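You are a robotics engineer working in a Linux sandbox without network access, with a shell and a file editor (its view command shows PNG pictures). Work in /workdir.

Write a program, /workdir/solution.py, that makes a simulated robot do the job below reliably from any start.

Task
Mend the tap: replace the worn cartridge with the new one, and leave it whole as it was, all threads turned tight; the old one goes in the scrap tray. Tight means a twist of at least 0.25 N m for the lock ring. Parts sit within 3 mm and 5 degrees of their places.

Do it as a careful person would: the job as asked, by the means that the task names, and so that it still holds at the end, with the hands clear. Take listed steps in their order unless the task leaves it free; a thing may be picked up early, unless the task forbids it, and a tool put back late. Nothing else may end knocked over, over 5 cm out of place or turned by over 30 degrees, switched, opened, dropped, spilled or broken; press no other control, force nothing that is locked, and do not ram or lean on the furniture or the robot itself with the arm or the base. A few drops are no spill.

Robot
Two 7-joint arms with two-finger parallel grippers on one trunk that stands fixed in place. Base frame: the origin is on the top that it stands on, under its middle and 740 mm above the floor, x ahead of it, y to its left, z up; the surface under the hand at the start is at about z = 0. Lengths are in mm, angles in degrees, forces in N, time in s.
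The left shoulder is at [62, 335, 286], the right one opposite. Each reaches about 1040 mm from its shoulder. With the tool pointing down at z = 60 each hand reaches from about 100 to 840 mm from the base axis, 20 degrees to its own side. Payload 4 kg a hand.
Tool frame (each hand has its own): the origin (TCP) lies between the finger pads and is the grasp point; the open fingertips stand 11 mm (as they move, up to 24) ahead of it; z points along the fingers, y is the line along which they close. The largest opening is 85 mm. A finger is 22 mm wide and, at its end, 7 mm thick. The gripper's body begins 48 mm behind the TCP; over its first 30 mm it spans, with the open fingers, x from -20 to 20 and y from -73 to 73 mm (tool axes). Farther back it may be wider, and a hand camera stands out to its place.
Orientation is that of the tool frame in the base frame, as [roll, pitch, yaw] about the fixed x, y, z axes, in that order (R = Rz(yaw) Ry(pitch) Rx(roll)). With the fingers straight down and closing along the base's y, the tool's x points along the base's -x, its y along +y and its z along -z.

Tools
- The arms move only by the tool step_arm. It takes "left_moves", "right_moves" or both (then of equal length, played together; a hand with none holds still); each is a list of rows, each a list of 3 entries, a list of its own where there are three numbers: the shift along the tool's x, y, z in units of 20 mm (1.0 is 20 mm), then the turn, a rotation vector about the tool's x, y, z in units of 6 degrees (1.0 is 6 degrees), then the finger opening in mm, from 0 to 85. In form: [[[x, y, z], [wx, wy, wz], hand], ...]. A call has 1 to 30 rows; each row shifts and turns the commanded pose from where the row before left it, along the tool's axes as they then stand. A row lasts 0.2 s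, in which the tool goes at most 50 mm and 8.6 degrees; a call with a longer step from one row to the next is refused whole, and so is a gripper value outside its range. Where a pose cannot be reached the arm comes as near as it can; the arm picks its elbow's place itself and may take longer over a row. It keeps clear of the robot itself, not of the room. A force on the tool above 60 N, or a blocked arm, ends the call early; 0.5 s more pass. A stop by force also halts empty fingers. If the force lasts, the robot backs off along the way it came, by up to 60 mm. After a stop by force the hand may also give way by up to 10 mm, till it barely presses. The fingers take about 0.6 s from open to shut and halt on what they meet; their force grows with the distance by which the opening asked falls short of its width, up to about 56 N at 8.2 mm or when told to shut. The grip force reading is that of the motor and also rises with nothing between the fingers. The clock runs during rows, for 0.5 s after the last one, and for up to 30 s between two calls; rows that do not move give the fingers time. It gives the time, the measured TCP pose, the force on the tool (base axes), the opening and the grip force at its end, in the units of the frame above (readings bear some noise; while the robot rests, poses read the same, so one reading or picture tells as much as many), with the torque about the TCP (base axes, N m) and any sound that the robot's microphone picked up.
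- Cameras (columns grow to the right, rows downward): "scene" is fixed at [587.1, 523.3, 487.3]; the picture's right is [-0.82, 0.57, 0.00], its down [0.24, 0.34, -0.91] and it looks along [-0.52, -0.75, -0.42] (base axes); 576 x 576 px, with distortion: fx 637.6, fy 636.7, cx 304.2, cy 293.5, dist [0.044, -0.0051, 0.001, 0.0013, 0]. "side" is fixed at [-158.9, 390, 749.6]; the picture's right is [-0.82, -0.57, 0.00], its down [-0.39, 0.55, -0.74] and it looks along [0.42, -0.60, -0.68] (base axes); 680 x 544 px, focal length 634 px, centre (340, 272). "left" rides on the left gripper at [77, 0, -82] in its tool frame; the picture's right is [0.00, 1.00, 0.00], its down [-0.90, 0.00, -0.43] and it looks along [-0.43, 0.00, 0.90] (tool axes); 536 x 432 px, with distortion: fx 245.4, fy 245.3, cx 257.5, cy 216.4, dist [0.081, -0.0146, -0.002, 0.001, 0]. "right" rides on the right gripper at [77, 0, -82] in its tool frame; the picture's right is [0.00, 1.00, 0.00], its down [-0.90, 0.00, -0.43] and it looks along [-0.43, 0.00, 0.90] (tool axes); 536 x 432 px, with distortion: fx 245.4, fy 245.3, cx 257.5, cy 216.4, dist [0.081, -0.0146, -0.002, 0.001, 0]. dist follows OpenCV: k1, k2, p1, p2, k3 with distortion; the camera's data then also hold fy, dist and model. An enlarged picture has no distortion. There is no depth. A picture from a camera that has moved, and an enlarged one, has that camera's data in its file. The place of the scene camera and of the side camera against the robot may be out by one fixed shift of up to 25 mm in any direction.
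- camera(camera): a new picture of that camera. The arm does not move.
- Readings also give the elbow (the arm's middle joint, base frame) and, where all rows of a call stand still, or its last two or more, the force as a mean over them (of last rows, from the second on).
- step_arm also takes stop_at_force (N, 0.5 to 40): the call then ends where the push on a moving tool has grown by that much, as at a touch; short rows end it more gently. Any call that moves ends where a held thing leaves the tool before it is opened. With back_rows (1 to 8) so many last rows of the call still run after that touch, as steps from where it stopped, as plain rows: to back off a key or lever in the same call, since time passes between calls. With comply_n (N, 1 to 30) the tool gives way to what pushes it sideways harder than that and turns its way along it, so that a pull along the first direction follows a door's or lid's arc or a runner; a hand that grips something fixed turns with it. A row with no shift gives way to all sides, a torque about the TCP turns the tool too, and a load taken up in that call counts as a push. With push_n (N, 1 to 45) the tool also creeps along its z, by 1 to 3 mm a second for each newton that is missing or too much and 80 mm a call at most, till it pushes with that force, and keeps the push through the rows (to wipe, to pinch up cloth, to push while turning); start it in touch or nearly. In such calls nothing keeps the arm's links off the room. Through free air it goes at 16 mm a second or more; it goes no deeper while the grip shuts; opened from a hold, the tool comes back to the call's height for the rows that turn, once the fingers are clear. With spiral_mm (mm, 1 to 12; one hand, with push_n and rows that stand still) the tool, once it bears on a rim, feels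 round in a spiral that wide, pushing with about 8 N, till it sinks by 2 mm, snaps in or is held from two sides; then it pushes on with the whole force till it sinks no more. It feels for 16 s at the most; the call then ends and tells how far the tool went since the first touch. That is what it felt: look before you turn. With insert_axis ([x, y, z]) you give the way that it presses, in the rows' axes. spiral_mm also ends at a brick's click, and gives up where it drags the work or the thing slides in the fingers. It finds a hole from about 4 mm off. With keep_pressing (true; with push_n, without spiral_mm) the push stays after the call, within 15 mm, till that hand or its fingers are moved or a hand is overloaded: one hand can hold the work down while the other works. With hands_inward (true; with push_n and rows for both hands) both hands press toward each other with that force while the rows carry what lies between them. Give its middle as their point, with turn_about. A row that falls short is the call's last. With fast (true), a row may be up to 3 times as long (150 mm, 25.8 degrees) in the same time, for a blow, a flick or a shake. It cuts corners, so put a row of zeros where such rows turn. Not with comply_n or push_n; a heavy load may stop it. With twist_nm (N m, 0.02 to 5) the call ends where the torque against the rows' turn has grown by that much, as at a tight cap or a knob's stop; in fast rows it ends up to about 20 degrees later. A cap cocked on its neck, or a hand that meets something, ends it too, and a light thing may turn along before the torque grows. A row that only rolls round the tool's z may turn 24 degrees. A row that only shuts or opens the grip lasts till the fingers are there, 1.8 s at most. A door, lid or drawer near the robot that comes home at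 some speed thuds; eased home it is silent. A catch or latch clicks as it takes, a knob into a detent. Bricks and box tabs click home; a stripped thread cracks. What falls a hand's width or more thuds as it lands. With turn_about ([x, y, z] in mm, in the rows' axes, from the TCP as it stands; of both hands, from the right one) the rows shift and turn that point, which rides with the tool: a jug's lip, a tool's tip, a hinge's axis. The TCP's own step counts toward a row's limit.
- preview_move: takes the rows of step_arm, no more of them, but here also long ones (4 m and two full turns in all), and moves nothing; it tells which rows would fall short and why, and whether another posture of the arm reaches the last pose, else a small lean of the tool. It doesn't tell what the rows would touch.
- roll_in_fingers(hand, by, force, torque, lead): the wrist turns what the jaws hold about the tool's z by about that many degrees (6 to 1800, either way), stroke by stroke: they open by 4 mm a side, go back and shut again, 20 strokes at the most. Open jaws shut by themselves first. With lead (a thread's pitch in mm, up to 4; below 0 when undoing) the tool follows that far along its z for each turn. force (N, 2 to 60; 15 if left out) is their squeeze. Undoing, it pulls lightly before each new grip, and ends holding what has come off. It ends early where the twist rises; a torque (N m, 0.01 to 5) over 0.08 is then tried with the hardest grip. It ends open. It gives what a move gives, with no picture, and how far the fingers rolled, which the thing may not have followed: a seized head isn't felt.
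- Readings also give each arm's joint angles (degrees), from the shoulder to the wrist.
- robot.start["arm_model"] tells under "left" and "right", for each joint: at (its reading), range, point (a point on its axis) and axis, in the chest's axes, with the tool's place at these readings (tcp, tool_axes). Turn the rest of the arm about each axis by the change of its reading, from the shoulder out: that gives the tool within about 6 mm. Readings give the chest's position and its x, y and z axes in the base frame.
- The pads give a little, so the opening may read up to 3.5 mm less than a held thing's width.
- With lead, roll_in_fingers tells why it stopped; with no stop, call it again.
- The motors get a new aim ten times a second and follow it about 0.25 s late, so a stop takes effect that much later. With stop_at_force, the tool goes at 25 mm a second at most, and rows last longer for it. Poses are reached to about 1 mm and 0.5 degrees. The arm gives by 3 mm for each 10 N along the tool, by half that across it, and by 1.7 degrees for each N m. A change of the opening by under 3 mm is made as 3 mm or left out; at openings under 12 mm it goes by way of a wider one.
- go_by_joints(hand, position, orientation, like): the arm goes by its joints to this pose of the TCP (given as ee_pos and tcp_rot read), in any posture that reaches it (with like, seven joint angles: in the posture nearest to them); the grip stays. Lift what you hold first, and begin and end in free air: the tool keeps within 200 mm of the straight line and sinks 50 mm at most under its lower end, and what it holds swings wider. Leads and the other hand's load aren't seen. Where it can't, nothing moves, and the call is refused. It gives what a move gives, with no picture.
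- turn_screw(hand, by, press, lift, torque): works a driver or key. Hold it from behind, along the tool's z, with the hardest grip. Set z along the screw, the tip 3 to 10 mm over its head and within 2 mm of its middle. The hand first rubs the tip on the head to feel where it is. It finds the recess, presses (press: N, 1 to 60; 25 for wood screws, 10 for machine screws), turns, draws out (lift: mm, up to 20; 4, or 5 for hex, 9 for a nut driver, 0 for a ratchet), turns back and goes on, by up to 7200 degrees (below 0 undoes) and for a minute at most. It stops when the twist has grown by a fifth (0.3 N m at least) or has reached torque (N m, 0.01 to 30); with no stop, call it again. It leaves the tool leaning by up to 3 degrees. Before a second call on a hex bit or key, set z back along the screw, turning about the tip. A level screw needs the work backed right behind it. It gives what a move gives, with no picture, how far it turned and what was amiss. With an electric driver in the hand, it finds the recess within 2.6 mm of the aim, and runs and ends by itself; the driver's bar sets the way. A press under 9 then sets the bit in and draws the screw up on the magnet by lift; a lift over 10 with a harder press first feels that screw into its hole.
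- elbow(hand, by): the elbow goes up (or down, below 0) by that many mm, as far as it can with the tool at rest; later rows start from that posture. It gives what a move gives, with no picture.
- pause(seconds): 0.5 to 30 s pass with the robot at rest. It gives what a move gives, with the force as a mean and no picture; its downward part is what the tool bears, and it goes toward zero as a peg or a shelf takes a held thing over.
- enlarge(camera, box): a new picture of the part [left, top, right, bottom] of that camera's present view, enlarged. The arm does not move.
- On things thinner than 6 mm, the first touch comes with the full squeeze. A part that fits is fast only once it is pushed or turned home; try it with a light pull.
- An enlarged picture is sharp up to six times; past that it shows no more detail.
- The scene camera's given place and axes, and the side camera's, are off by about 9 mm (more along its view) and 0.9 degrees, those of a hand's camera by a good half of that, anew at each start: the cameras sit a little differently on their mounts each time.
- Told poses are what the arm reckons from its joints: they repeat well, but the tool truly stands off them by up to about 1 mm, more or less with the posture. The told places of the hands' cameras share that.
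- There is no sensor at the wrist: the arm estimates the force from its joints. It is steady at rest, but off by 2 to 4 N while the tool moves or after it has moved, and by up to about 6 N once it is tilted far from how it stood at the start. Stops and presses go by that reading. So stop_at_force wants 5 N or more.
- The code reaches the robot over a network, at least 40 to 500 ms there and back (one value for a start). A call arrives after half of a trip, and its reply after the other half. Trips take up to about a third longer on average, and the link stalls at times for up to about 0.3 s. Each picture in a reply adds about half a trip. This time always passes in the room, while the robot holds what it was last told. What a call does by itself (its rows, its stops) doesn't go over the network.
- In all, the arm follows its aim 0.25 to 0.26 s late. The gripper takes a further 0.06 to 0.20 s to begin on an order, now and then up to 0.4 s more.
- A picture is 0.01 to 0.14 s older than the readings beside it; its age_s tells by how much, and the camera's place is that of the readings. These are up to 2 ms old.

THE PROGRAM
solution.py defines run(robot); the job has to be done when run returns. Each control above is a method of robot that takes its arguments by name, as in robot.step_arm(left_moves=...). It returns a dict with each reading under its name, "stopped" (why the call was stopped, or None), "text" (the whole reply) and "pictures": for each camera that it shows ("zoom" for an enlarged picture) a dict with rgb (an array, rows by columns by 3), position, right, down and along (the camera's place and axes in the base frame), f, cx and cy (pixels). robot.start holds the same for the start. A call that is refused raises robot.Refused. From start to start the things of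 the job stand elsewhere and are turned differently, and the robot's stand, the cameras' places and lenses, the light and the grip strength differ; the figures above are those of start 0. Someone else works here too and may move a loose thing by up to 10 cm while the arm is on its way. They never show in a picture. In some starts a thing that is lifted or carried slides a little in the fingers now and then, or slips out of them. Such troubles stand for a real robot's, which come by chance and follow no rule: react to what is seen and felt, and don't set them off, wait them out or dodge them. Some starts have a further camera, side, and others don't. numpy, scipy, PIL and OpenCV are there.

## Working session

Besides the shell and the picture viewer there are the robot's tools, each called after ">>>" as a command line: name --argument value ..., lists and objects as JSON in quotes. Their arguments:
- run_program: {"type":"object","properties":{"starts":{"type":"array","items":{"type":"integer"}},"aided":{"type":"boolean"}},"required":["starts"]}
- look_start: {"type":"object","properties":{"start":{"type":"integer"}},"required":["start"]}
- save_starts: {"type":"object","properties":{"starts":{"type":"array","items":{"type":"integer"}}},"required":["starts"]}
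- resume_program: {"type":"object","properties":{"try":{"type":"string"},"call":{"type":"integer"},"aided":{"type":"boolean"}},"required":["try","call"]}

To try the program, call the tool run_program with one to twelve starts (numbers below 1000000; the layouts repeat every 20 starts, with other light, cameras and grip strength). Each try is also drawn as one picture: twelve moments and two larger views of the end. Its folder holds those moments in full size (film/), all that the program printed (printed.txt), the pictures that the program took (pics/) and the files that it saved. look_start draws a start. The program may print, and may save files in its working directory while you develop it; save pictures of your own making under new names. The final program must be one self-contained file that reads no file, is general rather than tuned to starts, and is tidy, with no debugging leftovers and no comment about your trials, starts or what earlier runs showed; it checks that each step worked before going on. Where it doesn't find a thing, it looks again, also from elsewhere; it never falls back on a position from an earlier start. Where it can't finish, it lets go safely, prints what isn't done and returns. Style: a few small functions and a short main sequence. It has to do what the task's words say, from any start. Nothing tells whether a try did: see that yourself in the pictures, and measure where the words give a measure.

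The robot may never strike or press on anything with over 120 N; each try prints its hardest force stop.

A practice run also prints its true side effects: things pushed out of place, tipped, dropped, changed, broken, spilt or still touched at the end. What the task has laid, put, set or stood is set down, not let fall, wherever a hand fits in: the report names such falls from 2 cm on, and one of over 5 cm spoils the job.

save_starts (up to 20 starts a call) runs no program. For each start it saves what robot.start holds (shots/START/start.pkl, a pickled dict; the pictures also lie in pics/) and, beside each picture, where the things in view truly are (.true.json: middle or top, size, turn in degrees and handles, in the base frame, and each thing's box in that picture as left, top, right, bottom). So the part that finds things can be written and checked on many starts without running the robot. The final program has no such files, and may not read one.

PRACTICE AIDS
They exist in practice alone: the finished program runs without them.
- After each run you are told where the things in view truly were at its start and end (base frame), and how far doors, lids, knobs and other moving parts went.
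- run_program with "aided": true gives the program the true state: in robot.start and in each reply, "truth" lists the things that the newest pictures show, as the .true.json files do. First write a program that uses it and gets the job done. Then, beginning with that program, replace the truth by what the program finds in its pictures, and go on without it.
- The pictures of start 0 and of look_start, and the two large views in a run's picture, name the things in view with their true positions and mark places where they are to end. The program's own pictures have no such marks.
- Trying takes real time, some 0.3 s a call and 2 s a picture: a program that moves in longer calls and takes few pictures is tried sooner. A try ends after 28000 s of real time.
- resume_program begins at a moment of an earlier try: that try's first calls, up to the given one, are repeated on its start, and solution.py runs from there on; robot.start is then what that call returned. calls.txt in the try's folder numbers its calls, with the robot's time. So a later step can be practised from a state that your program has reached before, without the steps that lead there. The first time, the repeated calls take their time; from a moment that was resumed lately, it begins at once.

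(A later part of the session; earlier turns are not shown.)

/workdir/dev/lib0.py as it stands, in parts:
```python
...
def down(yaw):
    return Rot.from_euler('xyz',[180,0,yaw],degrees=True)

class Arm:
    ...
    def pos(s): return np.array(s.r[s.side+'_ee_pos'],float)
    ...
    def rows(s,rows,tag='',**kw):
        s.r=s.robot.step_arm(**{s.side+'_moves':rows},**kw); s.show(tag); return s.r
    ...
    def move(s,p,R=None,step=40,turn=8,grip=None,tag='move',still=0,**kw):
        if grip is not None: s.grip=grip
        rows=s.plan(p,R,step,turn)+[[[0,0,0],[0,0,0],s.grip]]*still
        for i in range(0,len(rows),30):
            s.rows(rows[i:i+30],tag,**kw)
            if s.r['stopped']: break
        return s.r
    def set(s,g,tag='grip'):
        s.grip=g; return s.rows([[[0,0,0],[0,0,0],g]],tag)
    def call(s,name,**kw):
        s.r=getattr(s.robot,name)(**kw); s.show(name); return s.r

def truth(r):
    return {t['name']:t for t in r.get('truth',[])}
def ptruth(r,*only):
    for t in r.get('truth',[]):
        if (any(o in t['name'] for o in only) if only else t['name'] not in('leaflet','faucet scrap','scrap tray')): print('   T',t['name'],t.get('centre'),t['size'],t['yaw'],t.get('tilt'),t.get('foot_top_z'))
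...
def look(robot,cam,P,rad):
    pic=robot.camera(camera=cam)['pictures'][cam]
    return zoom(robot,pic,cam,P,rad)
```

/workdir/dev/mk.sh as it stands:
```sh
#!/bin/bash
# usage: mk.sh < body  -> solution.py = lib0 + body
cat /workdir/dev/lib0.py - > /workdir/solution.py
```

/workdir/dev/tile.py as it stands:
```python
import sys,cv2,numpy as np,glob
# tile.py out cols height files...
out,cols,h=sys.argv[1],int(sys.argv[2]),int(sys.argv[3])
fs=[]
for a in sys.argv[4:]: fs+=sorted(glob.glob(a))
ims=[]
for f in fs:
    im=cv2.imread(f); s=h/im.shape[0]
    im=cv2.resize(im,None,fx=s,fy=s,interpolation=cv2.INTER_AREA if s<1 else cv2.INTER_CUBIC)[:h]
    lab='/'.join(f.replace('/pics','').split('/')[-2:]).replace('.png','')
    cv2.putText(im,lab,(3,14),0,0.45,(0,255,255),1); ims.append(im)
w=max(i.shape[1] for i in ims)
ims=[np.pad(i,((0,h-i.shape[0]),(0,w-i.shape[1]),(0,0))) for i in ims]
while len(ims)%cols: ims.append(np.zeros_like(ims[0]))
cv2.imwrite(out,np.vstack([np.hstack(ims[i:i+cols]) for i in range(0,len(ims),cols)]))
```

```bash
cd /workdir; cat runs/012_start6/printed.txt | cut -c1-170| head -20;  cat runs/012_start6/calls.txt | tail -16 | tr '\n' ';'
```

```text
move           t=291.3 right p=[290.6, -2.9, 198.6] rot=[179.8, 0.0, -179.1] F=[-1.9, 0.4, 0.7] T=[-0.02, -0.35, 0.01] op=50.4 gf=0.1 j7=83.8 
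move           t=293.9 right p=[350.1, -200.3, 201.5] rot=[-179.8, -0.2, -99.9] F=[-1.9, 1.8, -1.4] T=[-0.31, -0.31, -0.03] op=50.4 gf=0.1 j7=166.9 
move           t=295.4 right p=[349.0, -199.2, 59.6] rot=[180.0, 0.2, -99.9] F=[-0.3, 0.3, -0.2] T=[0.0, -0.08, -0.03] op=70.4 gf=0.0 j7=157.1 
move           t=296.8 right p=[351.2, -200.1, 22.7] rot=[180.0, 0.0, -99.9] F=[-0.8, -0.4, 0.6] T=[-0.03, -0.17, -0.1] op=70.4 gf=0.1 j7=155.3 
grip           t=298.4 right p=[351.4, -200.4, 22.8] rot=[179.9, 0.0, -99.9] F=[-0.7, -0.8, 0.4] T=[0.03, -0.21, -0.09] op=50.0 gf=51.1 j7=155.4 
move           t=300.1 right p=[348.8, -199.2, 200.4] rot=[180.0, 0.0, -100.3] F=[-0.8, 0.0, -1.2] T=[-0.01, -0.06, 0.01] op=50.0 gf=50.8 j7=166.6 
move           t=301.9 right p=[290.1, -1.8, 198.4] rot=[-180.0, -0.3, -89.9] F=[-1.8, -2.0, -1.5] T=[0.23, -0.38, 0.01] op=50.0 gf=50.9 j7=158.9 
move           t=303.3 right p=[289.8, -2.5, 168.0] rot=[179.9, -0.2, -89.9] F=[-2.3, 0.9, -0.6] T=[-0.12, -0.39, -0.12] op=50.0 gf=50.9 j7=157.2 
   T lock ring [290.0, -2.0, 153.0] [50.0, 50.0, 15.0] 90.0 0 [145.0, 160.0]
move           t=307.2 right p=[289.5, -2.4, 128.7] rot=[-179.8, 0.1, -89.9] F=[-1.5, -0.4, -0.8] T=[0.19, -0.07, 0.21] op=50.0 gf=51.1 j7=154.3 STOP stopped in row 17 (r
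      | stopped in row 17 (right hand): the force on the tool changed by as much as was asked; the commanded pose now lies on the row's line, as far along as the tool got
   T lock ring [290.0, -2.0, 113.0] [50.0, 50.0, 15.0] 90.0 0 [106.0, 121.0]
push           t=307.9 right p=[289.6, -2.4, 128.7] rot=[-179.8, 0.1, -89.9] F=[-3.7, -3.1, 3.9] T=[0.18, -0.07, 0.18] op=50.0 gf=50.5 j7=154.3 
   T lock ring [290.0, -2.0, 113.0] [50.0, 50.0, 15.0] 90.0 0 [106.0, 121.0]
turn           t=308.8 right p=[289.5, -2.4, 128.5] rot=[-179.9, 0.2, -114.2] F=[-1.4, -1.6, 8.1] T=[-0.45, 0.2, 0.21] op=50.0 gf=51.0 j7=138.5 
   T lock ring [290.0, -2.0, 113.0] [50.0, 50.0, 15.0] 66.0 0 [106.0, 121.0]
turn           t=309.6 right p=[289.5, -2.3, 128.3] rot=[-179.9, 0.2, -138.5] F=[-2.3, -2.2, 7.9] T=[-0.24, 0.16, 0.12] op=50.0 gf=50.8 j7=125.1 
   T lock ring [290.0, -2.0, 113.0] [50.0, 50.0, 15.0] 41.0 0 [106.0, 121.0]
turn           t=310.4 right p=[289.5, -2.3, 128.2] rot=[-179.9, 0.1, -162.2] F=[-3.7, -1.1, 7.7] T=[-0.34, 0.05, 0.08] op=50.0 gf=50.2 j7=113.4 
   T lock ring [290.0, -2.0, 113.0] [50.0, 50.0, 15.0] 18.0 0 [105.0, 120.0]
153 301.9 s step_arm;154 303.3 s step_arm;155 307.2 s step_arm;156 307.9 s step_arm;157 308.8 s step_arm;158 309.6 s step_arm;159 310.4 s step_arm;160 311.3 s step_arm;161 312.1 s step_arm;162 313.0 s step_arm;163 313.8 s step_arm;164 314.7 s step_arm;165 315.5 s step_arm;166 316.4 s step_arm;167 316.4 s camera;168 316.5 s enlarge;
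```

```bash
cd /workdir; dev/mk.sh <<'EOF'
def run(robot):
    R=Arm(robot,'right'); L=Arm(robot,'left')
    for k in range(6):
        R.set(62)
        R.rows([[[0,0,0],[0,0,-4],62]]*10,'back')
        R.set(0)
        r=R.rows([[[0,0,1.75*12/360/20],[0,0,2],0]]*20,'turn',twist_nm=0.35); ptruth(R.r,'ring')
        if r['stopped']: break
    for i in range(10):
        R.rows([[[0,0,0],[0,0,0.5],0]],'turn'); ptruth(R.r,'ring','body')
    look(robot,'scene',[290,-2,120],40)
EOF
```

```text
(no output)
```

>>> resume_program --try "012_start6" --call 166 --aided true

```text
start 6: the program ran to its end; ended at 370 s after 28 calls; force stops 0; side effects: faucet body is still touched; faucet ring is still touched; faucet lever is still touched; picture: runs/013_start6/film.png
truly, at the start (base frame, mm): new cartridge middle [278.0, -189.0, 36.0], turned 61.0 degrees; dome cover middle [290.0, 0.0, 110.0], turned -90.0 degrees; tap lever middle [290.0, 34.0, 144.0], turned -90.0 degrees; faucet scrap top [270.0, 245.0, 4.0], turned -90.0 degrees; leaflet middle [550.0, -25.0, 133.0], turned -86.0 degrees; scrap tray middle [270.0, 245.0, 15.0], turned -90.0 degrees; tap body middle [290.0, 28.0, 55.0], turned -90.0 degrees
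truly, at the end (base frame, mm): new cartridge middle [291.0, -2.0, 105.0], turned -91.0 degrees; lock ring middle [290.0, -2.0, 107.0], turned 75.0 degrees; dome cover middle [340.0, -291.0, 12.0], turned -90.0 degrees; tap lever middle [143.0, -259.0, 36.0], turned 45.0 degrees; worn cartridge middle [271.0, 244.0, 40.0], turned -90.0 degrees; faucet scrap top [270.0, 245.0, 4.0], turned -90.0 degrees; tap body middle [290.0, 26.0, 55.0], turned -90.0 degrees; leaflet middle [550.0, -25.0, 133.0], turned -86.0 degrees; scrap tray middle [270.0, 245.0, 15.0], turned -90.0 degrees
07.0] [50.0, 50.0, 15.0] 84.0 0 [100.0, 115.0]
   T tap body [290.0, 26.0, 55.0] [200.0, 108.0, 110.0] -90.0 0 [0.0, 110.0]
turn           t=364.7 right p=[289.7, -2.0, 119.0] rot=[-180.0, 0.0, 130.6] F=[-0.3, 1.9, 1.4] T=[-0.23, -0.09, 0.22] op=50.4 gf=48.3 j7=17.9 
   T lock ring [290.0, -2.0, 107.0] [50.0, 50.0, 15.0] 84.0 0 [100.0, 115.0]
   T tap body [290.0, 26.0, 55.0] [200.0, 108.0, 110.0] -90.0 0 [0.0, 110.0]
turn           t=365.5 right p=[289.5, -1.8, 119.1] rot=[180.0, 0.0, 128.2] F=[-0.1, 1.6, 1.1] T=[-0.19, 0.02, 0.48] op=50.4 gf=48.1 j7=15.8 
   T lock ring [290.0, -2.0, 107.0] [50.0, 50.0, 15.0] 82.0 0 [100.0, 115.0]
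   T tap body [290.0, 26.0, 55.0] [200.0, 108.0, 110.0] -90.0 0 [0.0, 110.0]
turn           t=366.3 right p=[289.7, -2.0, 119.1] rot=[-180.0, -0.1, 125.6] F=[-0.6, 0.5, 1.4] T=[-0.01, -0.07, 0.76] op=50.4 gf=47.8 j7=13.6 
   T lock ring [290.0, -2.0, 107.0] [50.0, 50.0, 15.0] 80.0 0 [100.0, 115.0]
   T tap body [290.0, 26.0, 55.0] [200.0, 108.0, 110.0] -90.0 0 [0.0, 110.0]
turn           t=367.1 right p=[289.6, -1.8, 119.1] rot=[180.0, -0.1, 123.0] F=[-0.5, 1.4, 0.6] T=[-0.26, 0.01, 1.01] op=50.0 gf=48.1 j7=11.3 
   T lock ring [290.0, -2.0, 107.0] [50.0, 50.0, 15.0] 78.0 0 [100.0, 115.0]
   T tap body [290.0, 26.0, 55.0] [200.0, 108.0, 110.0] -90.0 0 [0.0, 110.0]
turn           t=367.8 right p=[289.8, -2.0, 119.0] rot=[180.0, -0.1, 120.3] F=[-1.3, 1.6, 0.6] T=[-0.04, -0.25, 1.27] op=50.4 gf=47.6 j7=8.6 
   T lock ring [290.0, -2.0, 107.0] [50.0, 50.0, 15.0] 76.0 0 [100.0, 115.0]
   T tap body [290.0, 26.0, 55.0] [200.0, 108.0, 110.0] -90.0 0 [0.0, 110.0]
turn           t=368.6 right p=[289.8, -2.0, 119.0] rot=[180.0, -0.1, 117.2] F=[-1.0, 1.4, 0.4] T=[-0.04, -0.46, 1.1] op=50.4 gf=48.8 j7=5.9 
   T lock ring [290.0, -2.0, 107.0] [50.0, 50.0, 15.0] 75.0 0 [100.0, 115.0]
   T tap body [290.0, 26.0, 55.0] [200.0, 108.0, 110.0] -90.0 0 [0.0, 110.0]
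turn           t=369.4 right p=[289.6, -1.6, 119.0] rot=[180.0, -0.1, 113.9] F=[-0.5, 0.7, 0.3] T=[0.07, -0.18, 0.92] op=50.8 gf=49.5 j7=3.0 
   T lock ring [290.0, -2.0, 107.0] [50.0, 50.0, 15.0] 75.0 0 [100.0, 115.0]
   T tap body [290.0, 26.0, 55.0] [200.0, 108.0, 110.0] -90.0 0 [0.0, 110.0]
turn           t=370.1 right p=[290.0, -2.6, 119.0] rot=[-180.0, -0.1, 110.6] F=[-1.0, 0.3, 0.9] T=[-0.13, -0.18, 0.7] op=51.2 gf=51.1 j7=0.3 
   T lock ring [290.0, -2.0, 107.0] [50.0, 50.0, 15.0] 75.0 0 [100.0, 115.0]
   T tap body [290.0, 26.0, 55.0] [200.0, 108.0, 110.0] -90.0 0 [0.0, 110.0]
```

```bash
cd /workdir; cat runs/013_start6/printed.txt | grep -v "^grip\|^back\|T tap body" | cut -c1-270| head -28;  cat runs/013_start6/calls.txt | tail -16 | tr '\n' ';'
```

```text
turn           t=328.0 right p=[289.5, -2.3, 124.8] rot=[-179.9, -0.1, 30.0] F=[-3.2, -3.0, 3.1] T=[0.09, -0.1, 0.03] op=50.8 gf=50.5 j7=-47.5 
   T lock ring [290.0, -2.0, 111.0] [50.0, 50.0, 15.0] -31.0 0 [103.0, 118.0]
turn           t=339.8 right p=[289.7, -2.3, 122.6] rot=[-179.9, -0.3, 29.7] F=[-2.7, -2.4, 5.0] T=[0.11, 0.4, -0.06] op=51.2 gf=50.3 j7=-65.4 
   T lock ring [290.0, -2.0, 109.0] [50.0, 50.0, 15.0] 89.0 0 [102.0, 117.0]
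turn           t=352.5 right p=[289.6, -2.3, 120.4] rot=[-179.9, -0.3, 30.0] F=[-4.4, -0.2, 0.9] T=[-0.77, -0.52, -0.09] op=50.4 gf=50.9 j7=-67.2 
   T lock ring [290.0, -2.0, 108.0] [50.0, 50.0, 15.0] -151.0 0 [100.0, 115.0]
turn           t=362.4 right p=[290.3, -2.7, 118.9] rot=[-180.0, 0.2, 139.2] F=[-0.9, -2.2, 1.0] T=[0.14, -0.25, -0.05] op=50.8 gf=50.2 j7=25.4 STOP stopped in row 13 (right hand): the torque grew by the amount asked; the commanded pose is now the measured one
      | stopped in row 13 (right hand): the torque grew by the amount asked; the commanded pose is now the measured one
   T lock ring [290.0, -2.0, 107.0] [50.0, 50.0, 15.0] 88.0 0 [100.0, 115.0]
turn           t=363.2 right p=[290.3, -2.6, 118.9] rot=[180.0, 0.2, 136.7] F=[-0.7, -1.7, -0.7] T=[0.18, -0.42, 0.17] op=50.8 gf=49.7 j7=23.2 
   T lock ring [290.0, -2.0, 107.0] [50.0, 50.0, 15.0] 86.0 0 [100.0, 115.0]
turn           t=364.0 right p=[290.1, -2.5, 118.9] rot=[180.0, 0.3, 133.9] F=[-0.1, -1.6, 0.5] T=[-0.06, -0.31, 0.3] op=50.8 gf=49.9 j7=20.8 
   T lock ring [290.0, -2.0, 107.0] [50.0, 50.0, 15.0] 84.0 0 [100.0, 115.0]
turn           t=364.7 right p=[289.7, -2.0, 119.0] rot=[-180.0, 0.0, 130.6] F=[-0.3, 1.9, 1.4] T=[-0.23, -0.09, 0.22] op=50.4 gf=48.3 j7=17.9 
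   T lock ring [290.0, -2.0, 107.0] [50.0, 50.0, 15.0] 84.0 0 [100.0, 115.0]
turn           t=365.5 right p=[289.5, -1.8, 119.1] rot=[180.0, 0.0, 128.2] F=[-0.1, 1.6, 1.1] T=[-0.19, 0.02, 0.48] op=50.4 gf=48.1 j7=15.8 
   T lock ring [290.0, -2.0, 107.0] [50.0, 50.0, 15.0] 82.0 0 [100.0, 115.0]
turn           t=366.3 right p=[289.7, -2.0, 119.1] rot=[-180.0, -0.1, 125.6] F=[-0.6, 0.5, 1.4] T=[-0.01, -0.07, 0.76] op=50.4 gf=47.8 j7=13.6 
   T lock ring [290.0, -2.0, 107.0] [50.0, 50.0, 15.0] 80.0 0 [100.0, 115.0]
turn           t=367.1 right p=[289.6, -1.8, 119.1] rot=[180.0, -0.1, 123.0] F=[-0.5, 1.4, 0.6] T=[-0.26, 0.01, 1.01] op=50.0 gf=48.1 j7=11.3 
   T lock ring [290.0, -2.0, 107.0] [50.0, 50.0, 15.0] 78.0 0 [100.0, 115.0]
turn           t=367.8 right p=[289.8, -2.0, 119.0] rot=[180.0, -0.1, 120.3] F=[-1.3, 1.6, 0.6] T=[-0.04, -0.25, 1.27] op=50.4 gf=47.6 j7=8.6 
   T lock ring [290.0, -2.0, 107.0] [50.0, 50.0, 15.0] 76.0 0 [100.0, 115.0]
turn           t=368.6 right p=[289.8, -2.0, 119.0] rot=[180.0, -0.1, 117.2] F=[-1.0, 1.4, 0.4] T=[-0.04, -0.46, 1.1] op=50.4 gf=48.8 j7=5.9 
   T lock ring [290.0, -2.0, 107.0] [50.0, 50.0, 15.0] 75.0 0 [100.0, 115.0]
turn           t=369.4 right p=[289.6, -1.6, 119.0] rot=[180.0, -0.1, 113.9] F=[-0.5, 0.7, 0.3] T=[0.07, -0.18, 0.92] op=50.8 gf=49.5 j7=3.0 
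   T lock ring [290.0, -2.0, 107.0] [50.0, 50.0, 15.0] 75.0 0 [100.0, 115.0]
turn           t=370.1 right p=[290.0, -2.6, 119.0] rot=[-180.0, -0.1, 110.6] F=[-1.0, 0.3, 0.9] T=[-0.13, -0.18, 0.7] op=51.2 gf=51.1 j7=0.3 
179 353.5 s step_arm;180 357.9 s step_arm;181 359.4 s step_arm;182 362.4 s step_arm;183 363.2 s step_arm;184 364.0 s step_arm;185 364.7 s step_arm;186 365.5 s step_arm;187 366.3 s step_arm;188 367.1 s step_arm;189 367.8 s step_arm;190 368.6 s step_arm;191 369.4 s step_arm;192 370.1 s step_arm;193 370.2 s camera;194 370.3 s enlarge;
```

```bash
cd /workdir; dev/mk.sh <<'EOF'
def run(robot):
    R=Arm(robot,'right'); L=Arm(robot,'left')
    R.set(70)
    R.move([290,-2,200],down(-179))
    R.move([340,-291,200],down(-90))
    R.move([340,-291,60],down(-90),grip=75)
    R.move([340,-291,24.7],down(-90),step=10)
    R.set(0)
    R.move([340,-291,200],down(-90))
    R.move([290,-2,200],down(-90))
    R.move([290,-2,170],down(-90),step=10); ptruth(R.r,'dome')
    R.move([290,-2,118],down(-90),step=3,stop_at_force=6); ptruth(R.r,'dome')
    for i in range(8):
        R.rows([[[0,0,0.075],[0,0,0],0]],'push'); ptruth(R.r,'dome')
EOF
```

```text
(no output)
```

>>> resume_program --try "013_start6" --call 187 --aided true

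```text
start 6: the program ran to its end; ended at 393 s after 18 calls; force stops 0; side effects: faucet dome is still touched; faucet lever is still touched; picture: runs/014_start6/film.png
truly, at the start (base frame, mm): new cartridge middle [278.0, -189.0, 36.0], turned 61.0 degrees; dome cover middle [290.0, 0.0, 110.0], turned -90.0 degrees; tap lever middle [290.0, 34.0, 144.0], turned -90.0 degrees; faucet scrap top [270.0, 245.0, 4.0], turned -90.0 degrees; leaflet middle [550.0, -25.0, 133.0], turned -86.0 degrees; scrap tray middle [270.0, 245.0, 15.0], turned -90.0 degrees; tap body middle [290.0, 28.0, 55.0], turned -90.0 degrees
truly, at the end (base frame, mm): new cartridge middle [291.0, -1.0, 105.0], turned -91.0 degrees; lock ring middle [290.0, -2.0, 107.0], turned 80.0 degrees; dome cover middle [290.0, -2.0, 110.0], turned -90.0 degrees; tap lever middle [143.0, -259.0, 35.0], turned 45.0 degrees; worn cartridge middle [271.0, 244.0, 40.0], turned -90.0 degrees; faucet scrap top [270.0, 245.0, 4.0], turned -90.0 degrees; tap body middle [290.0, 26.0, 55.0], turned -90.0 degrees; leaflet middle [550.0, -25.0, 133.0], turned -86.0 degrees; scrap tray middle [270.0, 245.0, 15.0], turned -90.0 degrees
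0.09, -0.02] op=56.0 gf=50.5 j7=152.8 
   T dome cover [290.0, -2.0, 156.0] [56.0, 56.0, 24.0] -90.0 0 [144.0, 168.0]
move           t=386.4 right p=[289.4, -2.1, 125.1] rot=[179.9, -0.1, -90.2] F=[-0.1, -0.1, 1.7] T=[-0.01, -0.12, -0.01] op=56.0 gf=50.4 j7=150.4 STOP stopped in row 17 (right hand): the force on the tool changed by as much as was asked; the commanded pose now lies on the row's line, as far along as the tool got
      | stopped in row 17 (right hand): the force on the tool changed by as much as was asked; the commanded pose now lies on the row's line, as far along as the tool got
   T dome cover [290.0, -2.0, 111.0] [56.0, 56.0, 24.0] -90.0 0 [99.0, 124.0]
push           t=387.2 right p=[289.3, -2.1, 125.0] rot=[179.9, -0.1, -90.2] F=[-0.3, -0.3, 3.5] T=[-0.03, -0.1, -0.04] op=56.0 gf=50.9 j7=150.3 
   T dome cover [290.0, -2.0, 111.0] [56.0, 56.0, 24.0] -90.0 0 [99.0, 124.0]
push           t=387.9 right p=[289.4, -1.9, 125.0] rot=[-180.0, -0.1, -90.2] F=[-0.4, -1.3, 8.1] T=[-0.04, -0.06, -0.04] op=56.0 gf=50.3 j7=150.3 
   T dome cover [290.0, -2.0, 111.0] [56.0, 56.0, 24.0] -90.0 0 [99.0, 123.0]
push           t=388.7 right p=[289.3, -2.0, 124.9] rot=[-180.0, 0.1, -90.2] F=[-0.1, 0.7, 9.7] T=[-0.03, -0.08, -0.02] op=56.0 gf=51.0 j7=150.2 
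   T dome cover [290.0, -2.0, 111.0] [56.0, 56.0, 24.0] -90.0 0 [99.0, 123.0]
push           t=389.5 right p=[289.5, -1.7, 124.9] rot=[-180.0, 0.0, -90.2] F=[-0.9, -1.9, 14.4] T=[-0.06, -0.08, -0.01] op=56.0 gf=50.9 j7=150.3 
   T dome cover [290.0, -2.0, 111.0] [56.0, 56.0, 24.0] -90.0 0 [99.0, 123.0]
push           t=390.3 right p=[289.5, -1.7, 124.8] rot=[-179.9, 0.1, -90.2] F=[-0.6, 0.0, 16.1] T=[-0.09, -0.09, -0.01] op=56.0 gf=50.3 j7=150.2 
   T dome cover [290.0, -2.0, 111.0] [56.0, 56.0, 24.0] -90.0 0 [99.0, 123.0]
push           t=391.0 right p=[289.6, -1.7, 124.7] rot=[-179.9, 0.2, -90.2] F=[-0.6, -1.2, 20.5] T=[-0.04, -0.04, -0.02] op=56.0 gf=50.7 j7=150.2 
   T dome cover [290.0, -2.0, 111.0] [56.0, 56.0, 24.0] -90.0 0 [99.0, 123.0]
push           t=391.8 right p=[289.6, -2.1, 123.8] rot=[-179.9, 0.0, -90.2] F=[-1.4, -1.9, 21.6] T=[-0.16, -0.02, 0.01] op=56.0 gf=50.9 j7=150.2 
      | heard: snap
   T dome cover [290.0, -2.0, 110.0] [56.0, 56.0, 24.0] -90.0 0 [98.0, 122.0]
push           t=392.6 right p=[289.6, -2.1, 123.8] rot=[-179.9, 0.0, -90.2] F=[-0.7, -3.8, 25.7] T=[-0.17, 0.0, 0.01] op=56.0 gf=50.7 j7=150.2 
   T dome cover [290.0, -2.0, 110.0] [56.0, 56.0, 24.0] -90.0 0 [98.0, 122.0]
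```

```bash
cd /workdir; cat runs/014_start6/printed.txt | tail -n +8| cut -c1-170| head -12; dev/mk.sh <<'EOF'
def run(robot):
    R=Arm(robot,'right'); L=Arm(robot,'left')
    R.move([290,0,230],down(-90))
    R.move([350,-320,230],down(-90))
    R.move([350,-320,40],down(-90))
    R.move([350,-320,15],down(-90),step=3,stop_at_force=6)
    ptruth(R.r,'lever')
    R.set(70); ptruth(R.r,'lever')
    R.move([350,-320,100],down(-90)); ptruth(R.r,'lever')
    R.call('pause',seconds=5); ptruth(R.r,'lever')
    look(robot,'scene',[350,-290,20],70)
    look(robot,'right',[350,-300,20],70)
    R.move([350,-320,23],down(-90),step=10)
    R.set(0)
    R.move([350,-320,200],down(-90))
    R.move([290,-2,200],down(-90))
    R.move([290,-2,172],down(-90),step=10); ptruth(R.r,'lever')
    R.move([290,-2,140],down(-90),step=2,stop_at_force=6); ptruth(R.r,'lever')
    for i in range(12):
        R.rows([[[0,0,0.1],[0,0,0],0]],'push'); ptruth(R.r,'lever')
EOF
```

```text
move           t=381.0 right p=[290.6, -1.8, 200.5] rot=[-179.9, 0.1, -89.9] F=[-0.2, -0.1, -1.1] T=[-0.07, 0.0, -0.04] op=56.0 gf=50.8 j7=154.3 
move           t=382.3 right p=[289.6, -2.1, 169.5] rot=[-179.9, 0.1, -89.9] F=[-0.9, 0.3, -0.7] T=[-0.17, -0.09, -0.02] op=56.0 gf=50.5 j7=152.8 
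   T dome cover [290.0, -2.0, 156.0] [56.0, 56.0, 24.0] -90.0 0 [144.0, 168.0]
move           t=386.4 right p=[289.4, -2.1, 125.1] rot=[179.9, -0.1, -90.2] F=[-0.1, -0.1, 1.7] T=[-0.01, -0.12, -0.01] op=56.0 gf=50.4 j7=150.4 STOP stopped in row 17 (
      | stopped in row 17 (right hand): the force on the tool changed by as much as was asked; the commanded pose now lies on the row's line, as far along as the tool got
   T dome cover [290.0, -2.0, 111.0] [56.0, 56.0, 24.0] -90.0 0 [99.0, 124.0]
push           t=387.2 right p=[289.3, -2.1, 125.0] rot=[179.9, -0.1, -90.2] F=[-0.3, -0.3, 3.5] T=[-0.03, -0.1, -0.04] op=56.0 gf=50.9 j7=150.3 
   T dome cover [290.0, -2.0, 111.0] [56.0, 56.0, 24.0] -90.0 0 [99.0, 124.0]
push           t=387.9 right p=[289.4, -1.9, 125.0] rot=[-180.0, -0.1, -90.2] F=[-0.4, -1.3, 8.1] T=[-0.04, -0.06, -0.04] op=56.0 gf=50.3 j7=150.3 
   T dome cover [290.0, -2.0, 111.0] [56.0, 56.0, 24.0] -90.0 0 [99.0, 123.0]
push           t=388.7 right p=[289.3, -2.0, 124.9] rot=[-180.0, 0.1, -90.2] F=[-0.1, 0.7, 9.7] T=[-0.03, -0.08, -0.02] op=56.0 gf=51.0 j7=150.2 
   T dome cover [290.0, -2.0, 111.0] [56.0, 56.0, 24.0] -90.0 0 [99.0, 123.0]
```

>>> resume_program --try "003_start6" --call 19 --aided true

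```text
start 6: the program ran to its end; ended at 59 s after 29 calls; force stops 0; side effects: faucet dome is still touched; faucet lever is still touched; picture: runs/015_start6/film.png
truly, at the start (base frame, mm): new cartridge middle [278.0, -189.0, 36.0], turned 61.0 degrees; dome cover middle [290.0, 0.0, 110.0], turned -90.0 degrees; tap lever middle [290.0, 34.0, 144.0], turned -90.0 degrees; faucet scrap top [270.0, 245.0, 4.0], turned -90.0 degrees; leaflet middle [550.0, -25.0, 133.0], turned -86.0 degrees; scrap tray middle [270.0, 245.0, 15.0], turned -90.0 degrees; tap body middle [290.0, 28.0, 55.0], turned -90.0 degrees
truly, at the end (base frame, mm): new cartridge middle [278.0, -189.0, 36.0], turned 61.0 degrees; dome cover middle [290.0, -2.0, 110.0], turned -90.0 degrees; tap lever middle [290.0, 32.0, 145.0], turned -90.0 degrees; faucet scrap top [270.0, 245.0, 4.0], turned -90.0 degrees; tap body middle [290.0, 26.0, 55.0], turned -90.0 degrees; leaflet middle [550.0, -25.0, 133.0], turned -86.0 degrees; scrap tray middle [270.0, 245.0, 15.0], turned -90.0 degrees
0, 37.0] -90.0 0 [126.0, 164.0]
push           t=50.8 right p=[289.9, -2.2, 149.4] rot=[179.9, -0.1, -90.0] F=[0.4, -0.5, 7.6] T=[-0.32, -0.09, -0.07] op=48.0 gf=50.3 j7=149.9 
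   T tap lever [290.0, 32.0, 145.0] [115.0, 48.0, 37.0] -90.0 0 [126.0, 164.0]
push           t=51.6 right p=[289.8, -2.1, 149.4] rot=[-180.0, 0.0, -90.1] F=[1.9, -0.2, 11.8] T=[-0.35, -0.03, -0.08] op=48.0 gf=50.7 j7=149.7 
   T tap lever [290.0, 32.0, 145.0] [115.0, 48.0, 37.0] -90.0 0 [126.0, 163.0]
push           t=52.3 right p=[289.8, -1.9, 149.2] rot=[179.9, 0.0, -90.0] F=[-0.9, -1.0, 16.2] T=[-0.39, -0.05, -0.08] op=48.0 gf=50.7 j7=149.9 
   T tap lever [290.0, 32.0, 145.0] [115.0, 48.0, 37.0] -90.0 0 [126.0, 163.0]
push           t=53.1 right p=[289.8, -2.0, 149.1] rot=[-180.0, 0.1, -90.0] F=[0.5, -0.5, 20.2] T=[-0.38, -0.04, -0.07] op=48.0 gf=50.7 j7=149.8 
   T tap lever [290.0, 32.0, 145.0] [115.0, 48.0, 37.0] -90.0 0 [126.0, 163.0]
push           t=53.9 right p=[289.8, -1.9, 149.1] rot=[-180.0, 0.0, -90.0] F=[-1.5, -2.8, 24.9] T=[-0.41, -0.02, -0.08] op=48.0 gf=50.7 j7=149.9 
   T tap lever [290.0, 32.0, 145.0] [115.0, 48.0, 37.0] -90.0 0 [126.0, 163.0]
push           t=54.6 right p=[289.7, -1.9, 149.0] rot=[-180.0, 0.1, -90.0] F=[0.0, -2.4, 29.0] T=[-0.4, 0.01, -0.08] op=48.0 gf=50.2 j7=149.8 
   T tap lever [290.0, 32.0, 145.0] [115.0, 48.0, 37.0] -90.0 0 [126.0, 163.0]
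push           t=55.4 right p=[289.8, -2.0, 147.9] rot=[180.0, 0.2, -90.0] F=[-0.2, -2.1, 30.6] T=[-0.41, 0.04, -0.08] op=48.0 gf=51.0 j7=149.7 
   T tap lever [290.0, 32.0, 145.0] [115.0, 48.0, 37.0] -90.0 0 [126.0, 163.0]
push           t=56.2 right p=[289.8, -1.7, 146.1] rot=[-180.0, 0.4, -90.0] F=[-1.2, -3.4, 30.8] T=[-0.37, 0.03, -0.01] op=48.0 gf=50.4 j7=149.6 
   T tap lever [290.0, 32.0, 145.0] [115.0, 48.0, 37.0] -90.0 0 [126.0, 163.0]
push           t=57.0 right p=[289.7, -1.6, 144.2] rot=[-180.0, 0.4, -90.0] F=[-0.8, -2.9, 31.4] T=[-0.16, 0.0, 0.06] op=48.0 gf=50.3 j7=149.6 
   T tap lever [290.0, 32.0, 145.0] [115.0, 48.0, 37.0] -90.0 0 [126.0, 163.0]
push           t=57.7 right p=[290.0, -1.2, 142.4] rot=[-180.0, 0.4, -90.0] F=[-1.6, -3.1, 32.0] T=[-0.04, -0.1, 0.12] op=48.0 gf=50.1 j7=149.5 
   T tap lever [290.0, 32.0, 145.0] [115.0, 48.0, 37.0] -90.0 0 [126.0, 163.0]
push           t=58.5 right p=[289.8, -1.1, 141.3] rot=[179.9, 0.4, -90.0] F=[-2.2, -3.7, 33.7] T=[-0.01, -0.01, 0.14] op=48.0 gf=49.2 j7=149.5 
   T tap lever [290.0, 32.0, 145.0] [115.0, 48.0, 37.0] -90.0 0 [126.0, 163.0]
```

```bash
cd /workdir; cat runs/015_start6/printed.txt | tail -n +4| cut -c1-170| head -32; python3 dev/tile.py v/a.png 4 500 'runs/015_start6/pics/*zoom.png'
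```

```text
move           t=24.9 right p=[350.3, -320.2, 39.8] rot=[-180.0, -0.2, -89.9] F=[0.8, -1.0, 0.1] T=[0.16, 0.11, -0.04] op=48.0 gf=47.9 j7=175.5 
move           t=27.1 right p=[349.5, -319.1, 22.9] rot=[-179.6, 0.0, -90.4] F=[0.3, -1.5, 3.1] T=[0.17, 0.17, -0.04] op=48.0 gf=47.8 j7=175.2 STOP stopped in row 8 (righ
      | stopped in row 8 (right hand): the force on the tool changed by as much as was asked; the commanded pose now lies on the row's line, as far along as the tool got
   T tap lever [350.0, -286.0, 19.0] [115.0, 48.0, 37.0] -90.0 0 [0.0, 37.0]
grip           t=28.4 right p=[349.5, -319.1, 22.8] rot=[-179.6, 0.0, -90.4] F=[0.2, -1.6, 3.0] T=[0.19, 0.16, -0.06] op=70.0 gf=0.1 j7=175.2 
   T tap lever [350.0, -286.0, 18.0] [115.0, 48.0, 37.0] -90.0 0 [0.0, 37.0]
move           t=29.4 right p=[351.5, -321.2, 100.8] rot=[179.9, 0.2, -89.6] F=[0.8, -0.9, -2.0] T=[0.12, 0.11, 0.02] op=70.0 gf=0.0 j7=175.5 
   T tap lever [350.0, -286.0, 18.0] [115.0, 48.0, 37.0] -90.0 0 [0.0, 37.0]
pause          t=34.9 right p=[351.3, -321.3, 100.5] rot=[179.7, 0.2, -89.6] F=[0.6, -0.8, -2.0] T=[0.11, 0.08, 0.01] op=70.0 gf=0.1 j7=175.6 
   T tap lever [350.0, -286.0, 18.0] [115.0, 48.0, 37.0] -90.0 0 [0.0, 37.0]
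move           t=38.3 right p=[350.3, -320.1, 23.0] rot=[179.9, -0.2, -90.1] F=[-1.5, 0.8, 0.0] T=[-0.17, -0.21, 0.07] op=70.0 gf=0.0 j7=175.9 
grip           t=40.0 right p=[350.1, -319.9, 22.8] rot=[-179.9, 0.0, -90.5] F=[-0.4, -0.2, 0.0] T=[0.02, -0.08, -0.01] op=48.0 gf=50.9 j7=175.4 
move           t=42.3 right p=[349.5, -319.7, 199.6] rot=[180.0, -0.2, -89.5] F=[-0.2, -0.8, -1.4] T=[0.0, 0.06, -0.06] op=48.0 gf=50.8 j7=175.2 
move           t=44.7 right p=[291.3, -1.5, 200.5] rot=[-179.8, 0.0, -90.0] F=[-1.3, -0.3, -2.7] T=[0.01, -0.29, 0.01] op=48.0 gf=50.6 j7=152.2 
move           t=46.0 right p=[289.4, -2.6, 171.7] rot=[-179.9, 0.1, -90.0] F=[2.2, 0.0, -0.2] T=[-0.03, 0.33, 0.03] op=48.0 gf=50.8 j7=150.7 
   T tap lever [289.0, 31.0, 167.0] [115.0, 48.0, 37.0] -90.0 0 [149.0, 186.0]
move           t=49.2 right p=[289.8, -2.6, 149.6] rot=[179.8, -0.2, -90.0] F=[0.5, 0.5, 1.2] T=[-0.33, -0.01, -0.09] op=48.0 gf=50.3 j7=150.0 STOP stopped in row 13 (rig
      | stopped in row 13 (right hand): the force on the tool changed by as much as was asked; the commanded pose now lies on the row's line, as far along as the tool got
   T tap lever [290.0, 31.0, 145.0] [115.0, 48.0, 37.0] -90.0 0 [126.0, 164.0]
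push           t=50.0 right p=[289.9, -2.5, 149.5] rot=[179.9, -0.1, -90.0] F=[0.5, -0.2, 5.3] T=[-0.31, -0.05, -0.08] op=48.0 gf=50.3 j7=149.9 
   T tap lever [290.0, 31.0, 145.0] [115.0, 48.0, 37.0] -90.0 0 [126.0, 164.0]
push           t=50.8 right p=[289.9, -2.2, 149.4] rot=[179.9, -0.1, -90.0] F=[0.4, -0.5, 7.6] T=[-0.32, -0.09, -0.07] op=48.0 gf=50.3 j7=149.9 
   T tap lever [290.0, 32.0, 145.0] [115.0, 48.0, 37.0] -90.0 0 [126.0, 164.0]
push           t=51.6 right p=[289.8, -2.1, 149.4] rot=[-180.0, 0.0, -90.1] F=[1.9, -0.2, 11.8] T=[-0.35, -0.03, -0.08] op=48.0 gf=50.7 j7=149.7 
   T tap lever [290.0, 32.0, 145.0] [115.0, 48.0, 37.0] -90.0 0 [126.0, 163.0]
push           t=52.3 right p=[289.8, -1.9, 149.2] rot=[179.9, 0.0, -90.0] F=[-0.9, -1.0, 16.2] T=[-0.39, -0.05, -0.08] op=48.0 gf=50.7 j7=149.9 
   T tap lever [290.0, 32.0, 145.0] [115.0, 48.0, 37.0] -90.0 0 [126.0, 163.0]
push           t=53.1 right p=[289.8, -2.0, 149.1] rot=[-180.0, 0.1, -90.0] F=[0.5, -0.5, 20.2] T=[-0.38, -0.04, -0.07] op=48.0 gf=50.7 j7=149.8 
   T tap lever [290.0, 32.0, 145.0] [115.0, 48.0, 37.0] -90.0 0 [126.0, 163.0]
push           t=53.9 right p=[289.8, -1.9, 149.1] rot=[-180.0, 0.0, -90.0] F=[-1.5, -2.8, 24.9] T=[-0.41, -0.02, -0.08] op=48.0 gf=50.7 j7=149.9 
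   T tap lever [290.0, 32.0, 145.0] [115.0, 48.0, 37.0] -90.0 0 [126.0, 163.0]
push           t=54.6 right p=[289.7, -1.9, 149.0] rot=[-180.0, 0.1, -90.0] F=[0.0, -2.4, 29.0] T=[-0.4, 0.01, -0.08] op=48.0 gf=50.2 j7=149.8 
```

View /workdir/v/a.png

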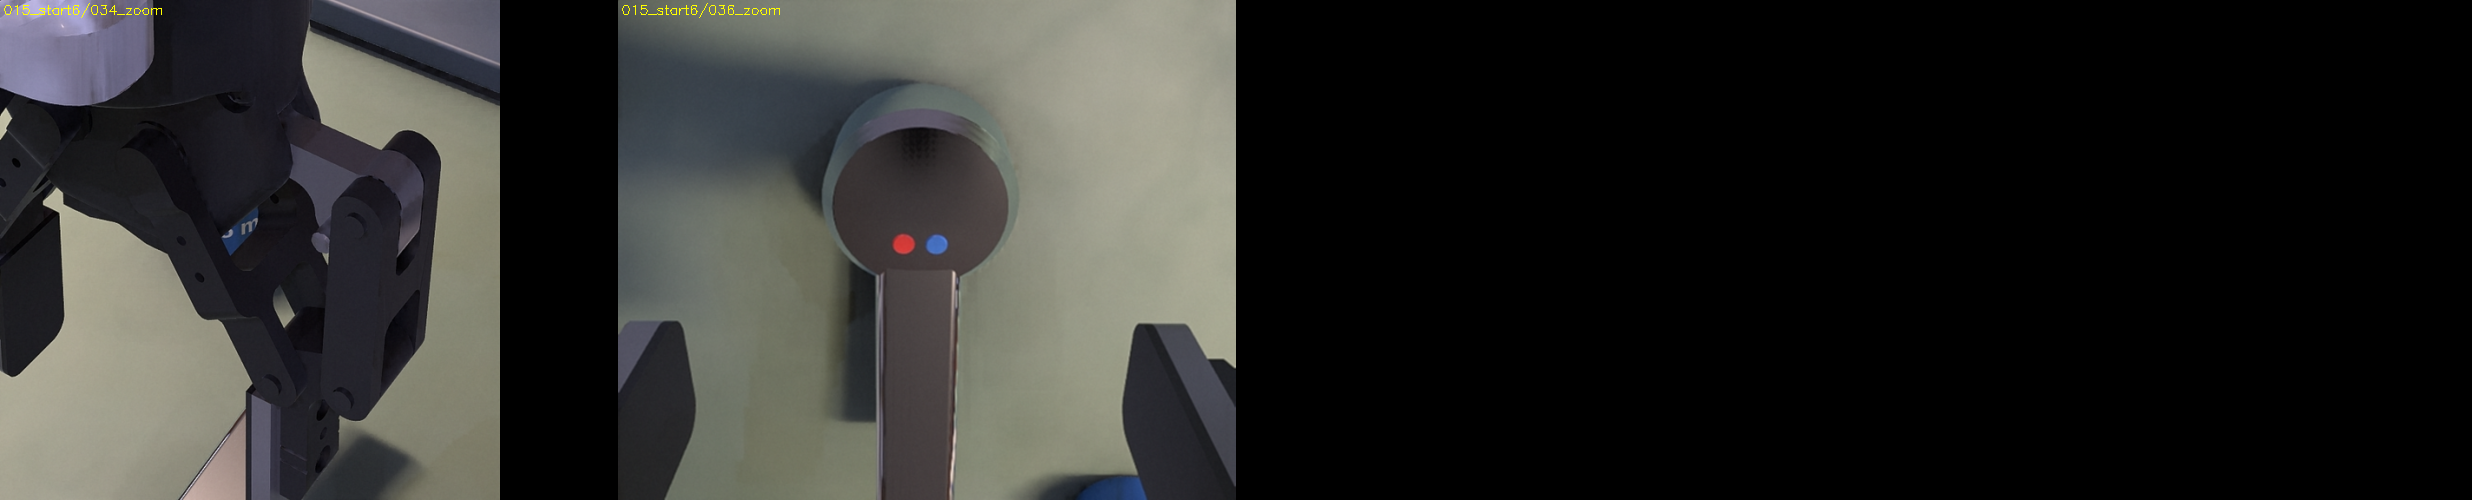

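```bash
cd /workdir; dev/mk.sh <<'EOF'
def run(robot):
    Arm.show=lambda s,tag='':None
    R=Arm(robot,'right'); L=Arm(robot,'left')
    T=truth(robot.start); c=np.array(T['dome cover']['centre'])
    L.move([L.pos[0],L.pos[1],420]); L.move([380,450,420],down(180))
    R.r=L.r
    R.move([R.pos[0],R.pos[1],400]); R.move([c[0],c[1],400],down(-90)); R.move([c[0],c[1],200],down(-90))
    R.move([c[0],c[1],148],down(-90),step=10)
    print('at',R.pos,R.r['right_tcp_rot'],R.r['right_joint angles'])
    R.set(0)
    f0=R.r['right_wrist_force'][2]
    log=[]
    for i in range(22):
        r=R.rows([[[0,0,-0.05],[0,0,0],0]],'pull')
        T=truth(r)
        log.append((round(r['right_wrist_force'][2]-f0,1),round(R.pos[2]-148,1),T['dome cover']['centre'][2]))
        if 'heard' in r['text']: break
        if T['dome cover']['centre'][2]>113: break
    print('grip',r['right_finger_force'],'pull',[tuple(map(float,l)) for l in log[-4:]],r.get('heard'))
    if 'heard' not in r['text']: return
    R.move([c[0],c[1],146],down(-90),step=2,stop_at_force=6)
    R.set(70); R.move([c[0],c[1],200],down(-90)); R.set(0)
    R.move([c[0],c[1],165],down(-90),step=2,stop_at_force=6)
    print('top at',R.pos[2])
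    log=[]
    for i in range(22):
        r=R.rows([[[0,0,0.05],[0,0,0],0]],'push')
        log.append((round(r['right_wrist_force'][2],1),round(R.pos[2],1)))
        if 'heard' in r['text'] or log[-1][0]>52: break
    print('push',[tuple(map(float,l)) for l in log[-4:]],r.get('heard'))
    R.move([c[0],c[1],220],down(-90))
EOF
```

```text
(no output)
```

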